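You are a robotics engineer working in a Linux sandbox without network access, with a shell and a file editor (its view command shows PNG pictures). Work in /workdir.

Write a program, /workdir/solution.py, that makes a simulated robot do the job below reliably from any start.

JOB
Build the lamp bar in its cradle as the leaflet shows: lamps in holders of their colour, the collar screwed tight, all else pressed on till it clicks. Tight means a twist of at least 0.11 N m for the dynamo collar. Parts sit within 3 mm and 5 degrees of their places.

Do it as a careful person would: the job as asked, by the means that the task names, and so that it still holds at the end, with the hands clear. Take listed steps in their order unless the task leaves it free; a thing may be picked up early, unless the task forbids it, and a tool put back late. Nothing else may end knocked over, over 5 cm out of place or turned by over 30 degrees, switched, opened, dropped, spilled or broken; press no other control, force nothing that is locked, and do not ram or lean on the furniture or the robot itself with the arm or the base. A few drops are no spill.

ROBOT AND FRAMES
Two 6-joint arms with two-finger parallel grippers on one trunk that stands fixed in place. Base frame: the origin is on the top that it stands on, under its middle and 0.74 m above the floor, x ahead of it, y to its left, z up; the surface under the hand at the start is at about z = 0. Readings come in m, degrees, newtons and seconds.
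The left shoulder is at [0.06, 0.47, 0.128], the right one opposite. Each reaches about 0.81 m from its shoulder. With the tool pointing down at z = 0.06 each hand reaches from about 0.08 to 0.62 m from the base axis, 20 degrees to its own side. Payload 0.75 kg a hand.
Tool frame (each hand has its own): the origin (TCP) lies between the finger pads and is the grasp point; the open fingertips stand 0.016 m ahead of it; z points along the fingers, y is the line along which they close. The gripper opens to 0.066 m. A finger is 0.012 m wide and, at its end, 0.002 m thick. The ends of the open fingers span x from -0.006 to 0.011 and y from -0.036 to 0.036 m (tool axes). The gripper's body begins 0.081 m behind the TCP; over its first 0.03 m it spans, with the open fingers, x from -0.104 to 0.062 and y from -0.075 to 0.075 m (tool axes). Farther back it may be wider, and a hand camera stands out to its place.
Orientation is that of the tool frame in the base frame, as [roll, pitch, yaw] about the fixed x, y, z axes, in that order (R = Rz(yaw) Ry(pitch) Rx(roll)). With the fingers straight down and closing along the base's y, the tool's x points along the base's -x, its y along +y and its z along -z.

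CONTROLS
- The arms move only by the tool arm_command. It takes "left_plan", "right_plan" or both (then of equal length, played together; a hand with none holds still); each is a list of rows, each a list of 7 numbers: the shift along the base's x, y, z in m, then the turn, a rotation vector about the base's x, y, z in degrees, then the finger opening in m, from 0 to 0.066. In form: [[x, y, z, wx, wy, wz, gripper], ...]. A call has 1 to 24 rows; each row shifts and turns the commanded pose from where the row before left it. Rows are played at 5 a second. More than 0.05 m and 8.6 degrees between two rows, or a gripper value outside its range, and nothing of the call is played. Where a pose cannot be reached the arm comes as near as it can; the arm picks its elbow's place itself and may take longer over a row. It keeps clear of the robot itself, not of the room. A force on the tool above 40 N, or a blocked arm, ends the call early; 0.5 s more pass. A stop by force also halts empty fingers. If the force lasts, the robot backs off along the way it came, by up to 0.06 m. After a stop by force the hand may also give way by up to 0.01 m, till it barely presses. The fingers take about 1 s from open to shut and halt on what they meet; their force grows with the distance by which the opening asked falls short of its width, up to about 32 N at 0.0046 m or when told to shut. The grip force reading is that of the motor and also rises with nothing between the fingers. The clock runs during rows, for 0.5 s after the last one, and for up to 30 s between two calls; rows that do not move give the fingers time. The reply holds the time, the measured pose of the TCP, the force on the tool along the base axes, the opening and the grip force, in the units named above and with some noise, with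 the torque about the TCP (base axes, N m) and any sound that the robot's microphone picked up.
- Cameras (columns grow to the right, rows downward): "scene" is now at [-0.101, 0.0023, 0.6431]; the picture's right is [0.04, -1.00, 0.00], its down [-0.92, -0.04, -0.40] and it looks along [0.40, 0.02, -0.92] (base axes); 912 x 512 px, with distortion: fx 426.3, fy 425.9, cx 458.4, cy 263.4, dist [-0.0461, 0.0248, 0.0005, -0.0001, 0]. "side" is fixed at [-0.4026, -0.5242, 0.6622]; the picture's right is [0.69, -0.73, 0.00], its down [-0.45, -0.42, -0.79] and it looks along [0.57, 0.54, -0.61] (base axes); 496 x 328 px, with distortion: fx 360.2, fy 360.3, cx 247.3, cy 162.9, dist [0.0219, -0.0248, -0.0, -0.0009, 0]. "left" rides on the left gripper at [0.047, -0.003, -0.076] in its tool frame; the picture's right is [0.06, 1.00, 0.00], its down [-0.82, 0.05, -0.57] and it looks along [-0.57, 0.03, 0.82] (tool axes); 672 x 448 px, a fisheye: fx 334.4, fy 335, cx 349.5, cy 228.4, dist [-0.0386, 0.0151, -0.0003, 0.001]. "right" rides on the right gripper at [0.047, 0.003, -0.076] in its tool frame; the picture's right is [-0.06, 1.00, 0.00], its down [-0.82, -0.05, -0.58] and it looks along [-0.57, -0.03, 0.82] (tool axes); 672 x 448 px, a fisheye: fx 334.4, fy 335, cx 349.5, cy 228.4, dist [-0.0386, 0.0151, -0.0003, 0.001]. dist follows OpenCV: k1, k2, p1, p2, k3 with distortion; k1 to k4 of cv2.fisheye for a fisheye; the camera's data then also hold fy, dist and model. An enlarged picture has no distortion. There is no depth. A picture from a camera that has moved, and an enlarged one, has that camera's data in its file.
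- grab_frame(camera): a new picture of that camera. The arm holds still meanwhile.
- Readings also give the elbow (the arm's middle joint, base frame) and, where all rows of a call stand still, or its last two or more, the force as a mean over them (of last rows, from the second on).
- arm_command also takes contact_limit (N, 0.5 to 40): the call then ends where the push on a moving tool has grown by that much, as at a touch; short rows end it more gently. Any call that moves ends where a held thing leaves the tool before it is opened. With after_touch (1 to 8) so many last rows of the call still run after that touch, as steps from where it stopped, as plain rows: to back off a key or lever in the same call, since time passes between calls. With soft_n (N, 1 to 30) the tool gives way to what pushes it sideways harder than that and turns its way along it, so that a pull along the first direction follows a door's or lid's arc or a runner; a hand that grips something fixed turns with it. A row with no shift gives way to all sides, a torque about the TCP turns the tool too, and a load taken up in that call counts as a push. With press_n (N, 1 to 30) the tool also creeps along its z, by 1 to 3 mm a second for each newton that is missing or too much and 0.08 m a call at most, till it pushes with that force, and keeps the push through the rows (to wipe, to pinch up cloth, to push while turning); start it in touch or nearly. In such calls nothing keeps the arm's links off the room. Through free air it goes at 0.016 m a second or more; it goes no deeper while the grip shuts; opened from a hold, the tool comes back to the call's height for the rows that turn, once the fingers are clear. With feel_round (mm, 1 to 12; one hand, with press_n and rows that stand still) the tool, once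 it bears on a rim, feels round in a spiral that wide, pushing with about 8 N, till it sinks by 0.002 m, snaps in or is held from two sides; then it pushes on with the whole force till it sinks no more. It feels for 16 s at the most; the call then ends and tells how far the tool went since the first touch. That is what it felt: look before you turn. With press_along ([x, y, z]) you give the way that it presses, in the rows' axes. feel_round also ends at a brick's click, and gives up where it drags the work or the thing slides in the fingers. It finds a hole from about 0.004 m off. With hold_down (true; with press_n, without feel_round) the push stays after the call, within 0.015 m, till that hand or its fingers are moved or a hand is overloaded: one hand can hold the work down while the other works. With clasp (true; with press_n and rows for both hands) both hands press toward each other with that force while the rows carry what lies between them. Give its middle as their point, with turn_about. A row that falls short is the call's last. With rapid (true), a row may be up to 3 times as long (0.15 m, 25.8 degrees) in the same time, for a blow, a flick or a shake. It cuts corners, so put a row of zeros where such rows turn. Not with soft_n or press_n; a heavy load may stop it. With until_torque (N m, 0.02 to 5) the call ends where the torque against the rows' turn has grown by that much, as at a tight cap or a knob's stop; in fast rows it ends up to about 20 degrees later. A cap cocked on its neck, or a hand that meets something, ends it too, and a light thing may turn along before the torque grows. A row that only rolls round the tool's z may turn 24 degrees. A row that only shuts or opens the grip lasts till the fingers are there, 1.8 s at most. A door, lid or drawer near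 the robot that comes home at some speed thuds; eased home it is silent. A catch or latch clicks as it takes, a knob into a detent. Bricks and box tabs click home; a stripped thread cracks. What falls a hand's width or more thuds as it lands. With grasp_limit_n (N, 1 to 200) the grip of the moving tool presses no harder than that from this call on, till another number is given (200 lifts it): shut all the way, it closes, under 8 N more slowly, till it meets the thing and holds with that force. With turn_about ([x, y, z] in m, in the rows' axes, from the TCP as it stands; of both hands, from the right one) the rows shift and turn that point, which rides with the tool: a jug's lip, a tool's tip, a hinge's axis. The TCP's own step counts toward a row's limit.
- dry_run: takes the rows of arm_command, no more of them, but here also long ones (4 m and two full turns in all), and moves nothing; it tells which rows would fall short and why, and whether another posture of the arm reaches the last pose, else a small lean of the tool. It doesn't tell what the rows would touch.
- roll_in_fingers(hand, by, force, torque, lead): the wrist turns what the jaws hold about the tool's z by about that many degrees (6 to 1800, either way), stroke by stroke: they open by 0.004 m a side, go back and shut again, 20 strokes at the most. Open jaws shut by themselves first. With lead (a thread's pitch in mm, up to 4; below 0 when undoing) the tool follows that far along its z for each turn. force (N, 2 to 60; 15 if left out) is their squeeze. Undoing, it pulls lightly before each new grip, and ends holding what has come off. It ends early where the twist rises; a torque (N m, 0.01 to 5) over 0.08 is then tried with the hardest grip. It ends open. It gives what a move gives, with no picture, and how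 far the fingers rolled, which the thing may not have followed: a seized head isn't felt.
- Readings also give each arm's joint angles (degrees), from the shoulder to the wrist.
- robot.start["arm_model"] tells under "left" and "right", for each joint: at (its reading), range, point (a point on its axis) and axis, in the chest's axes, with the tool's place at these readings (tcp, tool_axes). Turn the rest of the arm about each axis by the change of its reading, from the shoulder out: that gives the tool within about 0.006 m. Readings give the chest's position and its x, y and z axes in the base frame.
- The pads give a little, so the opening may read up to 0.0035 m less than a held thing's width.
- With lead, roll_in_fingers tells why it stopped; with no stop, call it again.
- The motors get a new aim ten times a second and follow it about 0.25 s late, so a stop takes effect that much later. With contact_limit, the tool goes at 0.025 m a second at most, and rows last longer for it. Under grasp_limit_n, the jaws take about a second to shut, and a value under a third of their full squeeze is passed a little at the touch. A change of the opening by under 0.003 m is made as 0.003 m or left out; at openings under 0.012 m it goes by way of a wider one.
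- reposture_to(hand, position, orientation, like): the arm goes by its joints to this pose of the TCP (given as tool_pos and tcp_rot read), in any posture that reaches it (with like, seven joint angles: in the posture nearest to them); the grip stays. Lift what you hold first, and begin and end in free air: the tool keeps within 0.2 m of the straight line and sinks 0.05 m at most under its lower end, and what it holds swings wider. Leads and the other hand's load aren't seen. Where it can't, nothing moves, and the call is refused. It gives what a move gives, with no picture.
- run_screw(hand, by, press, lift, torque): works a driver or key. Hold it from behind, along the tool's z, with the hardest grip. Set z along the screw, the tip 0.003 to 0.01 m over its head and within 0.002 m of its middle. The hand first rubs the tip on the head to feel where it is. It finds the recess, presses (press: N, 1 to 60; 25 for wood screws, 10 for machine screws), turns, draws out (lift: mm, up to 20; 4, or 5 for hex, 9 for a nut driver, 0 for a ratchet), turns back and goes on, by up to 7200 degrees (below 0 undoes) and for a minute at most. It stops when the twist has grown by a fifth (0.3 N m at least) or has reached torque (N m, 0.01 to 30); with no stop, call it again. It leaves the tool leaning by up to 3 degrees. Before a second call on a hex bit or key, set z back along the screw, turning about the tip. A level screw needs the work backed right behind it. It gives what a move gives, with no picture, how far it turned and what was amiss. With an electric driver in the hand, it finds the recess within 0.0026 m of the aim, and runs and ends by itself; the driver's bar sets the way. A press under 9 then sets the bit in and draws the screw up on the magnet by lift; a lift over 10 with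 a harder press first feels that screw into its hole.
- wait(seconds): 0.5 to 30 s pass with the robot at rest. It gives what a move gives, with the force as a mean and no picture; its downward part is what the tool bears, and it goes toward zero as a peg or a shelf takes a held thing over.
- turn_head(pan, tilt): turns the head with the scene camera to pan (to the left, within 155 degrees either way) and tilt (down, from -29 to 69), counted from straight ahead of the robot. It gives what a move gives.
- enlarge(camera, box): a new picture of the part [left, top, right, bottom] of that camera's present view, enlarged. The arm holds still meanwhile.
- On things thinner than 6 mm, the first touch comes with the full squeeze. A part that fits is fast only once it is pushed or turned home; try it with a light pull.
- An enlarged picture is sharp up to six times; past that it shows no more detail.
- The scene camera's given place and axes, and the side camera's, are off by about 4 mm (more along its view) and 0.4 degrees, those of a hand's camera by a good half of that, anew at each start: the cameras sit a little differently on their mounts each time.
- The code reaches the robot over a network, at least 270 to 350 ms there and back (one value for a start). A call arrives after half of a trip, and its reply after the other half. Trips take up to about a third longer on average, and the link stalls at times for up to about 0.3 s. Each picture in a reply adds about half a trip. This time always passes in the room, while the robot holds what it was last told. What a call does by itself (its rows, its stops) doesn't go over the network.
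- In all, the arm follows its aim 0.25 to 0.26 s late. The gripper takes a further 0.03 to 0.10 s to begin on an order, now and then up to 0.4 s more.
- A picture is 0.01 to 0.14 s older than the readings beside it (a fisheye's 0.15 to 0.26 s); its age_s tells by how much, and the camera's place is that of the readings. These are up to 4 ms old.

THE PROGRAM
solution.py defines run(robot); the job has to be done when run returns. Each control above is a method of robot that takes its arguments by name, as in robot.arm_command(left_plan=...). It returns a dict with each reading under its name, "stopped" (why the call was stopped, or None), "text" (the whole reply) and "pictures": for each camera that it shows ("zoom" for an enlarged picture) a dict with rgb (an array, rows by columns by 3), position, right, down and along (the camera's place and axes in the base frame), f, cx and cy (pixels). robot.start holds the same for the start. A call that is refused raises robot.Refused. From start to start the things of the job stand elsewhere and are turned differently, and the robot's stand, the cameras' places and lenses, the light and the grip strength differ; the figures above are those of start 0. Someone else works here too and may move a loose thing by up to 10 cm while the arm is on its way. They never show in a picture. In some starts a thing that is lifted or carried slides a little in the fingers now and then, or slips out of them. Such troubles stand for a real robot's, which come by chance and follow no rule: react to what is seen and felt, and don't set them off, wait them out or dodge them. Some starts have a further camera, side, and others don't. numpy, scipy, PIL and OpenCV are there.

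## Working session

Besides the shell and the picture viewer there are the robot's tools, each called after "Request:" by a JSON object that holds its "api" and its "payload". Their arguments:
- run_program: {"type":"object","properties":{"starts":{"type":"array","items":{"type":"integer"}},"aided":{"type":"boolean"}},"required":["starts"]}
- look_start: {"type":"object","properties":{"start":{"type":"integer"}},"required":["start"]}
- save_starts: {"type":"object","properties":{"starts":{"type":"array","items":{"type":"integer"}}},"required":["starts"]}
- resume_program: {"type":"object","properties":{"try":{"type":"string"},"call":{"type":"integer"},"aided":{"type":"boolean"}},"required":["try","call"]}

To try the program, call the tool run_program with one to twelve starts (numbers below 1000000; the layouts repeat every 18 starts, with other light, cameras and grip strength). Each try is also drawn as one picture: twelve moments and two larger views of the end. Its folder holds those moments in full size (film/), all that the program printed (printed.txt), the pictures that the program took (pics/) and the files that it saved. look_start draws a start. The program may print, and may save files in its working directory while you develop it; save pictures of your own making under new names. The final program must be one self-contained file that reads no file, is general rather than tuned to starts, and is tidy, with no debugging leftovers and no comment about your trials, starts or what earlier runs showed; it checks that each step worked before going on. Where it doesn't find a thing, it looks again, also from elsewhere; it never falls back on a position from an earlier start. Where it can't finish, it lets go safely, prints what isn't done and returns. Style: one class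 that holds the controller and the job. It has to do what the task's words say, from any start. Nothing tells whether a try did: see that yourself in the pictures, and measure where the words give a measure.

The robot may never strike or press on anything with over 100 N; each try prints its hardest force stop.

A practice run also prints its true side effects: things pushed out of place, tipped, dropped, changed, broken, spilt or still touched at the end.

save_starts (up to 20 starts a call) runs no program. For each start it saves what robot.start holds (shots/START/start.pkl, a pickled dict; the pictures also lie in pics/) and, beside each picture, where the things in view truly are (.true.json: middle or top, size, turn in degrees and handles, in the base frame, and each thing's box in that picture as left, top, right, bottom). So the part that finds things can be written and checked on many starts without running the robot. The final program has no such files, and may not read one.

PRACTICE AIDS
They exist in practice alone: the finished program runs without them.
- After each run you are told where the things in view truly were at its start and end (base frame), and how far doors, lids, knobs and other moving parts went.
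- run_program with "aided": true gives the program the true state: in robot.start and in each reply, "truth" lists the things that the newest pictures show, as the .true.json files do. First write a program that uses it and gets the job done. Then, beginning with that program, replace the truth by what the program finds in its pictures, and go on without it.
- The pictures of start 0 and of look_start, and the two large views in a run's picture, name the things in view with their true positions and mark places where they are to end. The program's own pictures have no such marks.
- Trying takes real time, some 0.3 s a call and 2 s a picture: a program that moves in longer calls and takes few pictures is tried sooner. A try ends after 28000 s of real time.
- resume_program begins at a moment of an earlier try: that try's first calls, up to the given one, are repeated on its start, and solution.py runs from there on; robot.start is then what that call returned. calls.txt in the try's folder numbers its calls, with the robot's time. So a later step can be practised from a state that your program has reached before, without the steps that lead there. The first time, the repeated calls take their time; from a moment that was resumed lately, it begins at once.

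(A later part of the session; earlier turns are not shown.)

```bash
cd /workdir/dev; cat p2_shapes.py
```

```text
# ---------------------------------------------------------------- shapes


def signed_gap(*beyond):
    """The distance to a solid (negative inside) from how far points lie beyond each pair of its faces."""
    return np.sqrt(sum(np.maximum(b, 0) ** 2 for b in beyond)) + np.minimum(np.max(beyond, 0), 0)


def lathe(colour, profile, x=0, y=0, weight=1.0):
    """A solid of revolution about z; the profile runs as (radius, z) from its bottom to its top."""
    profile, centre = np.array(profile, float) * MM, np.array([x, y, 0]) * MM
    steps = np.diff(profile, axis=0)
    normals = unit(np.stack([steps[:, 1], -steps[:, 0]], -1))
    ring = circle(int(np.clip(profile[:, 0].max() / (0.35 * MM), 8, 32)))
    skin, sides, rims = [], [], []
    for start, step, normal in zip(profile, steps, normals):
        count = int(norm(step) / (1.5 * MM)) + 1
        for radius, z in start + np.outer((np.arange(count) + 0.5) / count, step):
            sides.append((radius, z, *normal))
            area = np.full((len(ring), 1), radius * norm(step) / count)
            skin.append(np.hstack([centre + radius * ring + z * EZ, normal[0] * ring + normal[1] * EZ, area]))
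    for (radius, z), lower, upper in zip(profile[1:], normals, normals[1:]):
        rims.append(np.hstack([centre + radius * ring + z * EZ, np.cross(EZ, ring),
                               lower[0] * ring + lower[1] * EZ, upper[0] * ring + upper[1] * EZ]))
    heights = profile[1:-1, 1] + np.arange(len(profile) - 2) * 1e-9

    def gap(points):
        z = points[..., 2]
        out = np.hypot(points[..., 0] - centre[0], points[..., 1] - centre[1]) - np.interp(z, heights, profile[1:-1, 0])
        return signed_gap(out, np.maximum(profile[0, 1] - z, z - profile[-1, 1]))

    return SimpleNamespace(colour=colour, weight=weight, centre=centre, skin=np.vstack(skin), gap=gap,
                           sides=np.array(sides), rims=np.vstack(rims))


def rod(colour, radius, bottom, top, **more):
    return lathe(colour, [(0, bottom), (radius, bottom), (radius, top), (0, top)], **more)


def block(colour, half_x, half_y, bottom, top, x=0, y=0, spacing=1.5, weight=1.0):
    half = np.array([half_x, half_y, (top - bottom) / 2]) * MM
    centre = np.array([x, y, (top + bottom) / 2]) * MM
    counts = (2 * half / (spacing * MM)).astype(int) + 1
    ticks = [np.outer((np.arange(n) + 0.5) / n * 2 - 1, axis) * half for n, axis in zip(counts, np.eye(3))]
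    skin, rims = [], []
    for k in range(3):
        first, second = np.eye(3)[k - 1], np.eye(3)[k - 2]
        face = (ticks[k - 1][:, None] + ticks[k - 2]).reshape(-1, 3)
        for a in (1, -1):
            normal = a * np.eye(3)[k]
            skin.append(np.hstack([centre + face + normal * half, np.tile([*normal, MM ** 2], (len(face), 1))]))
            for b in (1, -1):
                faces = np.tile(np.concatenate([np.eye(3)[k], a * first, b * second]), (counts[k], 1))
                rims.append(np.hstack([centre + ticks[k] + (a * first + b * second) * half, faces]))
    return SimpleNamespace(colour=colour, weight=weight, centre=centre, skin=np.vstack(skin), sides=np.zeros((0, 4)),
                           gap=lambda points: signed_gap(*np.moveaxis(abs(points - centre) - half, -1, 0)),
                           rims=np.vstack(rims))


def blade(heading):
    """One twisted blade of the propeller, spanned between its high and its low edge; beneath it counts as solid."""
    stations = np.array([8, 25.1, 50.2, 68.2, 75.3]) * MM
    edges = np.array([[[3.6, 9.6, 12, 10.75, 6.5], [12, 13.3, 11.9, 10.3, 9.45]],
                      [[-3.6, -9.1, -9.1, -5, 0.5], [4.8, 3.4, 4.75, 6.2, 7.85]]]) * MM
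    axes = turned(EZ, heading)[:3, :3]

    def chord(radius):
        radius = np.clip(radius, stations[0], stations[-1])
        return [np.stack([radius, *[np.interp(radius, stations, row) for row in edge]], -1) @ axes.T for edge in edges]

    def gap(points):
        high, low = chord(points @ axes[:, 0])
        flat = (high - low) * [1, 1, 0]
        off = points - low - np.clip(dot(points - low, flat) / dot(flat, flat), 0, 1)[..., None] * (high - low)
        return signed_gap(norm(off[..., :2]) - 0.4 * MM, np.maximum(off[..., 2] - 0.4 * MM, -points[..., 2]))

    high, low = chord(np.linspace(11.5, 74.5, 28) * MM)
    across, area = unit(high - low), norm(high - low)[:, None] * MM / 2
    face = np.cross(axes[:, 0], across)
    skin = [np.hstack([low + share * (high - low), side * face, area]) for share in (0.2, 0.5, 0.8) for side in (1, -1)]
    skin += [np.hstack([high, across, area / 3]), np.hstack([low, -across, area / 3])]
    rims = [np.hstack([edge, unit(np.gradient(edge, axis=0)), face, -face]) for edge in (high, low)]
    return SimpleNamespace(colour="pale", weight=0.5, centre=np.zeros(3), skin=np.vstack(skin), sides=np.zeros((0, 4)),
                           gap=gap, rims=np.vstack(rims))


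def placed(solid, shift):
    """A copy of a solid, shifted."""
    copy = SimpleNamespace(**vars(solid))
    copy.centre, copy.gap = solid.centre + shift, lambda points: solid.gap(points - shift)
    copy.skin, copy.rims = solid.skin + np.pad(shift, (0, 4)), solid.rims + np.pad(shift, (0, 9))
    return copy


def shrunk(thing, by):
    return SimpleNamespace(hull=thing.hull, gap=lambda points: thing.gap(points) + by)


def shape(*solids, creases=True):
    """Solids joined into one thing, with a sample of its skin to compare with the colours in a picture."""
    chance, spots = np.random.default_rng(0), []
    for solid in solids:
        covered = np.any([other.gap(solid.skin[:, :3] + 0.5 * MM * solid.skin[:, 3:6]) < 0
                          for other in solids if other is not solid], 0)
        share = solid.skin[:, 6] * np.where(covered, 1e-6, 1)
        count = int(30 + 130 * min(solid.weight, 1))
        picks = np.searchsorted(np.cumsum(share) / share.sum(), (np.arange(count) + chance.random(count)) / count)
        spots.append(solid.skin[picks, :6])
    skin = np.vstack([np.vstack([solid.skin[:, :3], solid.rims[:, :3]]) for solid in solids])
    hull, middle = skin[ConvexHull(skin).vertices], np.average(solids[0].skin[:, :3], 0, solids[0].skin[:, 6])
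    return SimpleNamespace(solids=solids, spots=spots, creases=creases, hull=hull, middle=middle,
                           radius=norm(hull - middle).max(), cloud=np.vstack([hull, np.vstack(spots)[:, :3]]),
                           gap=lambda points: np.min([solid.gap(points) for solid in solids], 0))


def outline(thing, eye):
    """Points and directions of the edges that show from an eye, all in the thing's own frame."""
    points, tangents, trust = [], [], []
    for solid in thing.solids:
        spot, along, first, second = np.split(solid.rims, 4, axis=1)
        sharp = thing.creases & (dot(first, second) < 0.3)
        first, second = dot(first, eye - spot) > 0, dot(second, eye - spot) > 0
        shows = (first != second) | (first & second & sharp)
        points.append(spot[shows])
        tangents.append(along[shows])
        trust.append(np.where(first != second, 1, 0.5)[shows])
        radius, z, outward, upward = solid.sides[solid.sides[:, 2] > 0.05].T
        sight = eye - solid.centre
        cosine = (radius - upward * (sight[2] - z) / outward) / norm(sight[:2])
        shows = abs(cosine) < 1
        for side in (1, -1):
            angle = np.arctan2(sight[1], sight[0]) + side * np.arccos(cosine[shows])
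            ray = np.stack([np.cos(angle), np.sin(angle), 0 * angle], -1)
            spot = solid.centre + radius[shows, None] * ray + z[shows, None] * EZ
            points.append(spot)
            tangents.append(unit(np.cross(outward[shows, None] * ray + upward[shows, None] * EZ, eye - spot)))
            trust.append(np.ones(len(spot)))
    points, tangents, trust = np.vstack(points), np.vstack(tangents), np.concatenate(trust)
    way = points[:, None] + unit(eye - points)[:, None] * (np.geomspace(0.6, 60, 20) * MM)[:, None]
    shows = np.min([solid.gap(way).min(1) for solid in thing.solids if solid.colour != "glass"], 0) > -0.2 * MM
    return points[shows], tangents[shows], trust[shows]


BOARD_Z, HOLDER_Z, BOSS_Z = 22, 29.8, 32
HOLDERS = [(85, "yellow"), (125, "green"), (165, "red"), (-85, "yellow"), (-125, "green"), (-165, "red")]
FITTINGS = [rod(colour, 8.85, BOARD_Z, HOLDER_Z, y=y, weight=0.15) for y, colour in HOLDERS]
FITTINGS.append(rod("pale", 14.7, BOARD_Z, BOSS_Z, weight=0.15))
BOARD = block("board", 20.8, 185, 12, BOARD_Z, spacing=8)
# The board is loose in its cradle. It lies level, or else with a long side or an end caught on the rim.
BOARD_POSES = [np.eye(4)] + [
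    frame(edge - side * back, side * angle * DEG * axis) @ frame(-edge) for side in (1, -1)
    for edge, back, axis, angle in [(np.array([side * 20.8, 0, 7.8]) * MM, 3 * MM * EX, EY, 15),
                                    (np.array([0, side * 185, 7.8]) * MM, MM * EY, -EX, 1.7)]]
FURNITURE = {
    "bar": shape(block("wood", 36.8, 199, 0, 7.8, spacing=14), BOARD, *FITTINGS,
                 *[block("wood", 5.5, 69.6, 7.8, 18.6, x=x, spacing=12) for x in (27.2, -27.2)],
                 *[block("wood", 15.2, 5.7, 7.8, 18.3, y=y, spacing=12) for y in (191.3, -191.3)], creases=False),
    "lamp rack": shape(block("wood", 50, 130, 0, 6, spacing=12), block("wood", 14, 126, 6, 18, x=-28, spacing=12),
                       *[rod("dark", 4.05, 17.9, 18, x=-28, y=42 * k - 105) for k in range(6)], creases=False),
    "plug rack": shape(block("wood", 35, 110, 0, 6, spacing=12), block("wood", 18, 45, 6, 16, y=60, spacing=12),
                       creases=False)}
SOCKETS = shape(*FITTINGS)
LEAFLET, LEAFLET_LEAN = shape(block("pale", 1, 210, 0, 300, spacing=12), creases=False), turned(EY, 30 * DEG)
# The table's corners, from the bar. Walls stand behind it and to its left, another workplace to its right.
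TABLE, NEIGHBOUR_HEIGHT = np.array([(0.45, 0.6, 0), (0.45, -0.6, 0), (-0.31, -0.6, 0), (-0.31, 0.6, 0)]), 0.33
TRUNK = shape(rod("dark", 54, 0, 45), block("dark", 33, 30, 45, 105, spacing=20),
              *[rod("dark", 28, z, z + 50, x=25 - 0.3 * z) for z in range(105, 500, 50)])
ARM_FOOT = shape(rod("dark", 113, 0, 22), rod("dark", 90, 22, 130), rod("dark", 62, 130, 150),
                 block("dark", 60, 55, 0, 80, x=-140, spacing=20))

BLADES = [blade(heading * DEG) for heading in (60, 180, 300)]
PARTS = {
    "dynamo": shape(rod("metal", 12, 5, 30), rod("dark", 12, 0, 5, weight=0.25),
                    rod("brass", 4.5, 30, 34, weight=0.1), rod("metal", 2, 34, 62, weight=0.35),
                    *[rod("brass", 1.6, -8.5, 0, y=y, weight=0.1) for y in (6, -6)]),
    "collar": shape(lathe("orange", [(0, 0), (19.3, 0), (19.3, 41), (19, 43), (0, 43)]),
                    rod("dark", 6.2, 43, 43.05, weight=0.2), rod("hollow", 15.4, -0.05, 0, weight=0.2)),
    "blinker": shape(block("blue", 6.65, 8.9, 0.1, 21.9),
                     *[rod("brass", 1.4, -4.7, 0, y=y, weight=0.15) for y in (4.5, -4.5)]),
    "lens": shape(lathe("glass", [(0, 8), (11.9, 8), (11.9, 26), (10, 30.5), (5.5, 33.5), (0, 34)]),
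                  rod("white", 12.3, 0, 8, weight=0.6), rod("glass", 9.5, -0.05, 8.05, weight=0)),
    "propeller": shape(rod("pale", 9, 0, 16), rod("dark", 2.6, 16, 16.05, weight=0.02), *BLADES),
    "cap": shape(lathe("red", [(0, 0), (9, 0), (9, 9), (7.95, 14.3), (6.3, 18), (3.5, 21.6), (0, 23.6)])),
    **{colour + " lamp": shape(lathe(colour, [(0, 0), (7.03, 0), (7.03, 13), (5.9, 16.55), (3, 18.7), (0, 18.9)]),
                               lathe("metal", [(0, -11), (2.4, -11), (3.25, -10), (3.25, 0), (0, 0)], weight=0.3))
       for colour in ("red", "green", "yellow")}}
KIT = {kind: 6 if kind == "lens" else 2 if "lamp" in kind else 1 for kind in PARTS}
# How each part may come to rest: its axis' angle from upright and its roll about that axis, in degrees,
# and what is taken off the merit of such a pose for being unlikely.
RESTS = {**dict.fromkeys(PARTS, [(90, 0, 0), (0, 0, -0.12)]), "dynamo": [(90, 0, 0)], "propeller": [(0, 0, 0)],
         "lens": [(90, 0, 0), (0, 0, -0.12), (145, 0, -0.1)],
         "blinker": [(90, 0, 0), (90, 90, 0), (180, 0, -0.1)], "collar": [(0, 0, 0), (90, 0, -0.1), (180, 0, -0.1)]}
STANDING = ("collar", "propeller")
# Where along its axis each part may be pinched, and how wide it is there.
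PINCH = {**dict.fromkeys(PARTS, (0, 13, 14)), "dynamo": (0, 30, 24), "collar": (20, 43, 38), "blinker": (0, 21, 18),
         "lens": (6, 25, 24), "propeller": (2, 16, 18), "cap": (0, 11, 18)}
# How much worse each part's hold is measured when the hand's camera sees it from the top, not from the side.
TOP_VIEW_COST = {**dict.fromkeys(PARTS, 1.2), "lens": 0.6, "dynamo": 0.3, "collar": 0, "propeller": 0.3}
# The turns about its axis in which a part fits its place, where not every one does.
FITTING_TURNS = {"dynamo": (0, 180), "blinker": (0, 180), "propeller": (0, 120, 240)}
# The leaflet's steps: each part's place along the bar and the height at which it seats.
STEPS = [[("dynamo", 0, 32.5)], [("collar", 0, 23.5)], [("blinker", -50, BOARD_Z)],
         [(colour + " lamp", y, HOLDER_Z) for y, colour in HOLDERS], [("lens", y, BOARD_Z) for y, _ in HOLDERS],
         [("propeller", 0, 68.5)], [("cap", 0, 85)]]
# The heights above its seat at which a part is lined up, each a little short of something it has to get past.
STAGES = {**dict.fromkeys(PARTS, [14]), "dynamo": [11.5], "collar": [74, 55, 44, 30, 16], "blinker": [8],
          "lens": [30, 11], "propeller": [29], "cap": [13]}
# How far above its seat a part that has found its way in may still resist.
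CATCH = {**dict.fromkeys(PARTS, 7), "dynamo": 6, "collar": 10, "blinker": 2.7, "lens": 5, "propeller": 24, "cap": 5}
# The merit that each part's shape may reach in an empty seat.
EMPTY_SEAT = {**dict.fromkeys(PARTS, 1.25), **dict.fromkeys(["dynamo", "collar", "blinker", "lens", "cap"], 0.92)}
# Offsets at which a seat is tried, along the hand camera's line of sight and across it.
SEARCH = [(0, 0), (0, 0), (1.8, 0), (-1.8, 0), (0, 1.4), (0, -1.4)]
## run 048 (solution_048.py = solution.py, 122-133): 12/12 built by truth. used starts up to 133.
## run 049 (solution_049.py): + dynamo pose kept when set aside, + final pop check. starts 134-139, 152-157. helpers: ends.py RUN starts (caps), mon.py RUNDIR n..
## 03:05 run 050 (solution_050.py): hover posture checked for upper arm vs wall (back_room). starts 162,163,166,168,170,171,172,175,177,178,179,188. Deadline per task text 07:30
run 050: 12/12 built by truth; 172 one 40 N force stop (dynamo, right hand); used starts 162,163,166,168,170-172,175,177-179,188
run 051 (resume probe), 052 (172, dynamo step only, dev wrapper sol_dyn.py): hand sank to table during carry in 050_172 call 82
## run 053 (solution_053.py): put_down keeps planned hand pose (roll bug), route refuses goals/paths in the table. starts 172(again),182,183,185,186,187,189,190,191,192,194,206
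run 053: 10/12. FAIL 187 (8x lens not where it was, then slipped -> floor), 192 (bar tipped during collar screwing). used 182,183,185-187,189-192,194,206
```

```bash
cd /workdir/dev; cat p3_vision.py
```

```text
# ---------------------------------------------------------------- pictures

# Hues as (log red/green, log blue/green), counted from the hue of the table top.
HUES = {"table": [(0, 0), (0.02, -0.15)], "wood": [(0.12, 0.07), (0.25, 0.03)], "grey": [(-0.14, 0.24)],
        "red": [(0.35, 0.24), (0.6, 0.15), (0.95, 0.1)], "green": [(-0.43, -0.03), (-0.8, -0.3)],
        "yellow": [(-0.1, -0.35), (0.03, -0.5), (0.06, -0.95)], "blue": [(-0.4, 0.66)],
        "orange": [(0.22, -0.2), (0.42, -0.35), (0.52, -0.7)]}
KINDS_BY_COLOUR = {"red": ["red lamp", "cap"], "green": ["green lamp"], "yellow": ["yellow lamp"],
                   "orange": ["collar"], "blue": ["blinker"], "grey": ["lens", "dynamo", "propeller"]}


def project(view, local):
    """Pixels of points that are given in the camera's own frame."""
    flat = local[..., :2] / np.maximum(local[..., 2:], 1e-3)
    if view.model == "fisheye":
        off = norm(local[..., :2])[..., None] + 1e-12
        angle = np.arctan2(off, local[..., 2:])
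        flat = local[..., :2] / off * angle * np.polyval([*view.dist[::-1], 1], angle ** 2)
    elif view.model == "radial":
        k1, k2, p1, p2, k3 = view.dist
        square, x, y = np.minimum(dot(flat, flat), 4)[..., None], flat[..., :1], flat[..., 1:]
        skew = np.concatenate([2 * p1 * x * y + p2 * (square + 2 * x * x),
                               2 * p2 * x * y + p1 * (square + 2 * y * y)], -1)
        flat = flat * np.polyval([k3, k2, k1, 1], square) + skew
    return flat * view.focal + view.centre


def pixels(view, points):
    return project(view, (points - view.pose[:3, 3]) @ view.pose[:3, :3])


def lookup(image, spots):
    """The image's values at pixels (... x 2), zero outside of it."""
    flat = np.asarray(spots, np.float32).reshape(-1, 2)
    rows = np.resize(flat, (len(flat) // 1000 + 1, 1000, 2))
    values = np.float32(cv2.remap(image, rows, None, cv2.INTER_LINEAR))
    return values.reshape(-1, *image.shape[2:])[:len(flat)].reshape(spots.shape[:-1] + image.shape[2:])


def log_colours(rgb):
    """Hue (two numbers) and brightness of each pixel."""
    red, green, blue = np.moveaxis(np.log(rgb + np.float32(10)), -1, 0)
    return np.stack([red - green, blue - green, (red + green + blue) / 3], -1)


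def hue_shares(tone, table_hue):
    """For each named hue, the share that it has in each pixel."""
    first, second = tone[..., 0] - np.float32(table_hue[0]), tone[..., 1] - np.float32(table_hue[1])
    shares = np.empty((len(HUES), *first.shape), np.float32)
    for share, hues in zip(shares, HUES.values()):
        share[:] = np.exp(-25 * np.min([np.hypot(first - a, second - b) for a, b in hues], 0)) + 1e-36
    shares /= shares.sum(0)
    return dict(zip(HUES, shares))


def colour_maps(view, table_hue):
    """For each colour of the shapes, how well each pixel matches it (up to 255)."""
    def packed(share):
        return cv2.convertScaleAbs(share, alpha=255)

    tone = log_colours(cv2.GaussianBlur(view.rgb.astype(np.float32), (0, 0), max(0.5, 0.15 * view.grain)))
    hues = hue_shares(tone, table_hue)
    maps, table = {name: packed(share) for name, share in hues.items()}, (hues["table"] > 0.7) & (view.free > 0)
    light = tone[..., 2] - (np.median(tone[..., 2][table]) if table.mean() > 0.05 else 4.75)
    grey, pale = hues["grey"], hues["grey"] * ramp(light, -0.3, -0.1)
    window = (2 * int(14 * view.grain) + 1,) * 2
    brighter = ramp(light - cv2.blur(pale * light, window) / (cv2.blur(pale, window) + 1e-4), -0.02, 0.12)
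    maps["dark"] = packed((1 - ramp(light, -0.7, -0.4)) * (1 - hues["wood"]))
    maps["hollow"] = packed(1 - ramp(light, -0.65, -0.35))
    maps["brass"] = packed(hues["yellow"] + hues["orange"])
    maps["board"] = packed(grey * (1 - ramp(light, 0, 0.2)))
    maps["metal"] = packed(grey * ramp(light, -0.75, -0.5))
    maps["pale"] = packed(pale)
    maps["white"] = packed(pale * (0.4 + 0.6 * brighter))
    maps["glass"] = packed(grey * ramp(light, -0.55, -0.35) * (1 - 0.5 * brighter))
    return maps


def colour_map(view, colour):
    """How well each pixel matches a colour (up to 1)."""
    return view.maps[colour] / np.float32(255)


def cover(mask, view, points, margin=0, value=0):
    """Paints over the convex outline of points."""
    local = (points - view.pose[:3, 3]) @ view.pose[:3, :3]
    local = local[local[:, 2] > 0.02]
    if len(local) > 2:
        hull = cv2.convexHull(np.int32(np.clip(project(view, local), -9999, 9999).round()))
        cv2.fillConvexPoly(mask, hull, value)
        if margin >= 1:
            cv2.polylines(mask, [hull], True, value, 2 * int(margin))


def hide(mask, view, thing, pose, margin=0, within=np.inf):
    """Paints over a thing, or over as much of it as is within a distance from the camera."""
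    for solid in thing.solids:
        points = carry(pose, np.vstack([solid.skin[::3, :3], solid.rims[:, :3]]))
        cover(mask, view, points[norm(points - view.pose[:3, 3]) < within], margin)


def likeness(view, thing, poses, halo=1.5 * MM):
    """For each pose, how well the thing's colours show inside its outline and not around it (up to 1)."""
    local = inverse(view.pose) @ poses
    total = weights = 0
    for solid, spots in zip(thing.solids, thing.spots):
        points = carry(local, spots[:, :3])
        normals = spots[:, 3:] @ np.swapaxes(local[..., :3, :3], -1, -2)
        facing = -dot(normals, unit(points))
        inner, outer = project(view, points), project(view, points + halo * normals)
        front = np.maximum(facing, 0)
        inside = front * lookup(view.free, inner)
        beside = (abs(facing) < 0.3) * lookup(view.free, outer)
        within, without = (lookup(view.maps[solid.colour], places) / 255 for places in (inner, outer))
        match = dot(inside, within) / (inside.sum(-1) + 0.1 * front.sum(-1) + 1e-6) * 1.1
        spill = dot(beside, without) / (beside.sum(-1) + 1)
        total, weights = total + solid.weight * (match - 0.6 * spill), weights + solid.weight
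    return total / weights


def best_guess(merit, spread, first=600, rounds=5):
    """The steps, drawn within about the spread of zero, for which the merit is highest."""
    chance, spread = np.random.default_rng(1), np.asarray(spread, float)
    steps = chance.normal(size=(first, len(spread))) * spread
    steps[0] = 0
    for round_ in range(rounds + 1):
        merits = merit(steps) - 0.004 * dot(steps / (spread + 1e-9), steps / (spread + 1e-9))
        order = np.argsort(-merits)[:8]
        if round_ == rounds:
            return steps[order[0]], merits[order[0]]
        jitter = chance.normal(size=(112, len(spread))) * spread * 0.4 * 0.65 ** round_
        steps = np.vstack([steps[order], np.repeat(steps[order], 14, 0) + jitter])


def drawn_outline(view, local, thing):
    """The outline's points, their pixels, the directions across it there and how sure each is to show."""
    points, tangents, trust = outline(thing, inverse(local)[:3, 3])
    spots = project(view, carry(local, points))
    along = project(view, carry(local, points + 0.1 * MM * tangents)) - spots
    return points, spots, unit(along[:, ::-1] * [1, -1]), trust * (carry(local, points)[:, 2] > 0.02)


def edge_merit(view, thing, pose):
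    """A function that tells, for poses near the given one, how much of the outline lies on edges (up to 1)."""
    points, _, across, trust = drawn_outline(view, inverse(view.pose) @ pose, thing)
    points, across, trust = (values[::len(points) // 150 + 1] for values in (points, across, trust))
    step = across * max(0.45 * view.grain, 1)

    def merit(poses):
        spots = pixels(view, carry(poses, points))
        ahead, behind = lookup(view.soft, spots + step), lookup(view.soft, spots - step)
        edge, seen = norm(ahead - behind) / (norm(ahead + behind) / 2 + 60), lookup(view.free, spots) * trust
        return dot(seen, 1 - np.exp(-edge / 0.09)) / (seen.sum(-1) + 0.1 * trust.sum() + 1e-6) * 1.1

    return merit


def find_edges(view, local, thing, reach):
    """Pairs the thing's outline with the strongest edges within reach (pixels) across it."""
    points, spots, across, trust = drawn_outline(view, local, thing)
    offsets = np.linspace(-reach, reach, int(4 * reach) + 5)
    line = spots[:, None] + across[:, None] * offsets[:, None]
    seen = lookup(view.free, line).min(1) > 0.99
    gap = across[:, None] * view.blur
    edge = norm(lookup(view.smooth, line + gap) - lookup(view.smooth, line - gap))
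    peak = np.argmax((edge * np.exp(-0.5 * (offsets / reach) ** 2))[:, 1:-1], 1) + 1
    before, top, after = (edge[np.arange(len(peak)), peak + k] for k in (-1, 0, 1))
    found = seen & (top >= before) & (top >= after) & (top > 6)
    offset = offsets[peak] + (offsets[1] - offsets[0]) * (before - after) / np.minimum(
        2 * (before - 2 * top + after), -1e-6)
    weight = trust * np.minimum(top / 25, 1)
    return SimpleNamespace(points=points[found], spots=(spots + across * offset[:, None])[found],
                           across=across[found], weight=weight[found], seen=trust[seen].sum())


def fit_edges(sightings, spread, reaches, start=None):
    """Adjusts numbers, each expected within its spread of zero, till outlines lie on the pictures' edges.

    sightings(numbers) lists (view, the thing's pose in the camera's frame, thing); reaches are in
    units of each view's blur. Gives the numbers, their information matrix and the share of the
    outlines that found an edge.
    """
    spread = np.asarray(spread, float)
    numbers = np.zeros(len(spread)) if start is None else start
    for reach in reaches:
        pairs = [find_edges(view, local, thing, reach * view.blur) for view, local, thing in sightings(numbers)]

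        def misses(values):
            return np.concatenate([dot(project(view, carry(local, pair.points)) - pair.spots, pair.across) / view.blur
                                   for (view, local, _), pair in zip(sightings(values), pairs)])

        miss, trust = misses(numbers), np.concatenate([pair.weight for pair in pairs])
        slopes = np.stack([(misses(numbers + step) - miss) / 0.01 for step in np.diag(spread) * 0.01], -1)
        for scale in (0.5, 0.3, 0.2):
            weight = trust / (1 + (miss / (scale * reach)) ** 2) / max(0.6, 0.25 * reach) ** 2
            information = slopes.T @ (slopes * weight[:, None]) + np.eye(len(spread))
            step = -np.linalg.solve(information, slopes.T @ (miss * weight) + numbers / spread)
            numbers, miss = numbers + step * spread, miss + slopes @ step
    share = trust[abs(miss) < 0.8].sum() / (sum(pair.seen for pair in pairs) + 5)
    return numbers, information / np.outer(spread, spread), share


def camera_of(picture):
    """The camera that took a picture: its lens, the picture's size, and its pose as read."""
    axes = Rotation.from_matrix(np.column_stack([picture["right"], picture["down"], picture["along"]]))
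    pose = frame(picture["position"], axes.as_rotvec())
    return SimpleNamespace(model=picture.get("model"), dist=picture.get("dist"), read=pose, pose=pose,
                           focal=np.array([picture["f"], picture.get("fy", picture["f"])]),
                           centre=np.array([picture["cx"], picture["cy"]]), size=np.array(picture["rgb"].shape[1::-1]))


def make_view(picture):
    """A picture with its camera; free marks the pixels that nothing known hides."""
    rgb = picture["rgb"]
    return SimpleNamespace(**vars(camera_of(picture)), rgb=rgb, free=np.ones(rgb.shape[:2], np.float32), blur=1.0,
                           smooth=cv2.GaussianBlur(rgb.astype(np.float32), (0, 0), 0.8))


def floor_grid(spacing):
    """Points (rows x columns x 3) on the table's plane, all over the robot's surroundings."""
    x, y = np.meshgrid(np.arange(-0.12, 0.72, spacing), np.arange(-0.6, 0.6, spacing), indexing="ij")
    return np.stack([x, y, 0 * x], -1)


def flat_steps(steps):
    """Poses from three numbers each: a shift along x and y and a turn about z."""
    return frame(steps * [1, 1, 0], steps * [0, 0, 1])


def on_level(view, pixel, height):
    """The point at a height that shows at a pixel."""
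    def point(place):
        return np.append(place, height)

    ahead = view.pose[:3, 3] + view.pose[:3, 2] * (height - view.pose[2, 3]) / min(view.pose[2, 2], -0.3)
    return point(least_squares(lambda place: pixels(view, point(place)) - pixel, ahead[:2], x_scale=0.01).x)


def doubts(shifts=(), turns=()):
    return np.array([[*shift, 0, 0, 0] for shift in shifts] + [[0, 0, 0, *turn] for turn in turns])


def varied(thing, pose, ways):
    """A function that gives poses from multiples of doubts: shifts and turns about the thing's middle."""
    middle = pose @ frame(thing.middle)
    return lambda steps: moved(middle, steps @ ways) @ frame(-thing.middle)


def lay_on_edges(views, thing, pose, ways, reaches, start=None):
    """The pose, within the doubts, at which a thing's outline lies on edges; and the share of it that does.

    Each view may show the thing displaced by about its slack.
    """
    def sightings(steps):
        return [(view, inverse(view.pose) @ shifted(posed(steps[:len(ways)]), step * view.slack), thing)
                for view, step in zip(views, steps[len(ways):])]

    posed = varied(thing, pose, ways)
    start = np.append(np.zeros(len(ways)) if start is None else start, np.zeros(len(views)))
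    steps, _, share = fit_edges(sightings, np.ones(len(start)), reaches, start)
    return posed(steps[:len(ways)]), share - 0.004 * steps @ steps


def merit_in(views, thing, pose):
    """A function that tells, for poses near the given one, how well colours and edges fit (up to 2 a view)."""
    on_edges = [edge_merit(view, thing, pose) for view in views]
    return lambda poses: sum(likeness(view, thing, poses) + merit(poses) for view, merit in zip(views, on_edges))


def locate(views, thing, pose, ways, tries=600):
    """A thing's pose within the doubts, and its merit."""
    posed, merit = varied(thing, pose, ways), merit_in(views, thing, pose)
    steps = best_guess(lambda steps: merit(posed(steps)), np.ones(len(ways)), tries)[0]
    pose = lay_on_edges(views, thing, pose, ways, (4, 3, 2), steps)[0]
    return pose, merit_in(views, thing, pose)(pose) - 0.004 * steps @ steps


def locate_held(views, kind, pose, tool):
    """The pose of a part that is pinched about where it was, or else has slid or swung between the fingers."""
    thing, (x, y, z) = PARTS[kind], tool[:3, :3].T
    twist = (4 if kind == "propeller" else 0.7) * DEG

    def play(slide, swing):
        return doubts([slide * x, 0.5 * MM * y, slide * z], [swing * y, twist * x, twist * z])

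    options = []
    for slide, swing, spread in [(2, 0, 1.5)] + [(4, swing, 5) for swing in (0, -12, 12, -26, 26)]:
        found = varied(thing, pose, doubts(turns=[y]))(np.array([swing * DEG]))
        found = locate(views, thing, found, play(slide * MM, spread * DEG))[0]
        found, share = lay_on_edges(views, thing, found, play(1.5 * MM, spread * DEG), (5, 4, 3, 2, 2))
        change = difference(pose @ frame(thing.middle), found @ frame(thing.middle))
        unlikely = 0.008 * norm(change[:3]) / MM + 0.005 * norm(change[3:]) / DEG + 0.06 * bool(options)
        options.append((share + 0.3 * merit_in(views, thing, found)(found) - unlikely, found))
    return max(options, key=lambda option: option[0])[1]


def followed(before, after, points, step):
    """What share of a step some points have made between two views."""
    shares, first = np.linspace(0, 1, 11), pixels(before, points)
    spots = pixels(after, points + np.outer(shares, step)[:, None])
    seen = lookup(before.free, first) * lookup(after.free, spots).min(0)
    return shares[np.argmin(norm(lookup(after.smooth, spots) - lookup(before.smooth, first)) @ seen)]


def pin_roll(view, pose):
    """The dynamo's turn about its axis, from the step between its two pins, and how well they repeat."""
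    near = np.zeros_like(view.free)
    cover(near, view, carry(pose, np.vstack([0.012 * circle(12) + z * EZ for z in (0, -0.01)])), value=1)
    brass = cv2.GaussianBlur(colour_map(view, "brass") * near, (0, 0), 0.3 * view.grain)
    spots, rolls = np.argwhere(brass > 0.05)[:, ::-1], np.arange(-90, 90, 0.25) * DEG
    pins = pixels(view, carry(pose @ turned(EZ, rolls), np.array([[0, 6, -4], [0, -6, -4]]) * MM))
    shown = lookup(brass, spots)
    repeats = lookup(brass, spots + (pins[:, 0] - pins[:, 1])[:, None]) @ shown / (shown @ shown / 2 + 1)
    return rolls[repeats.argmax()], repeats.max()
```

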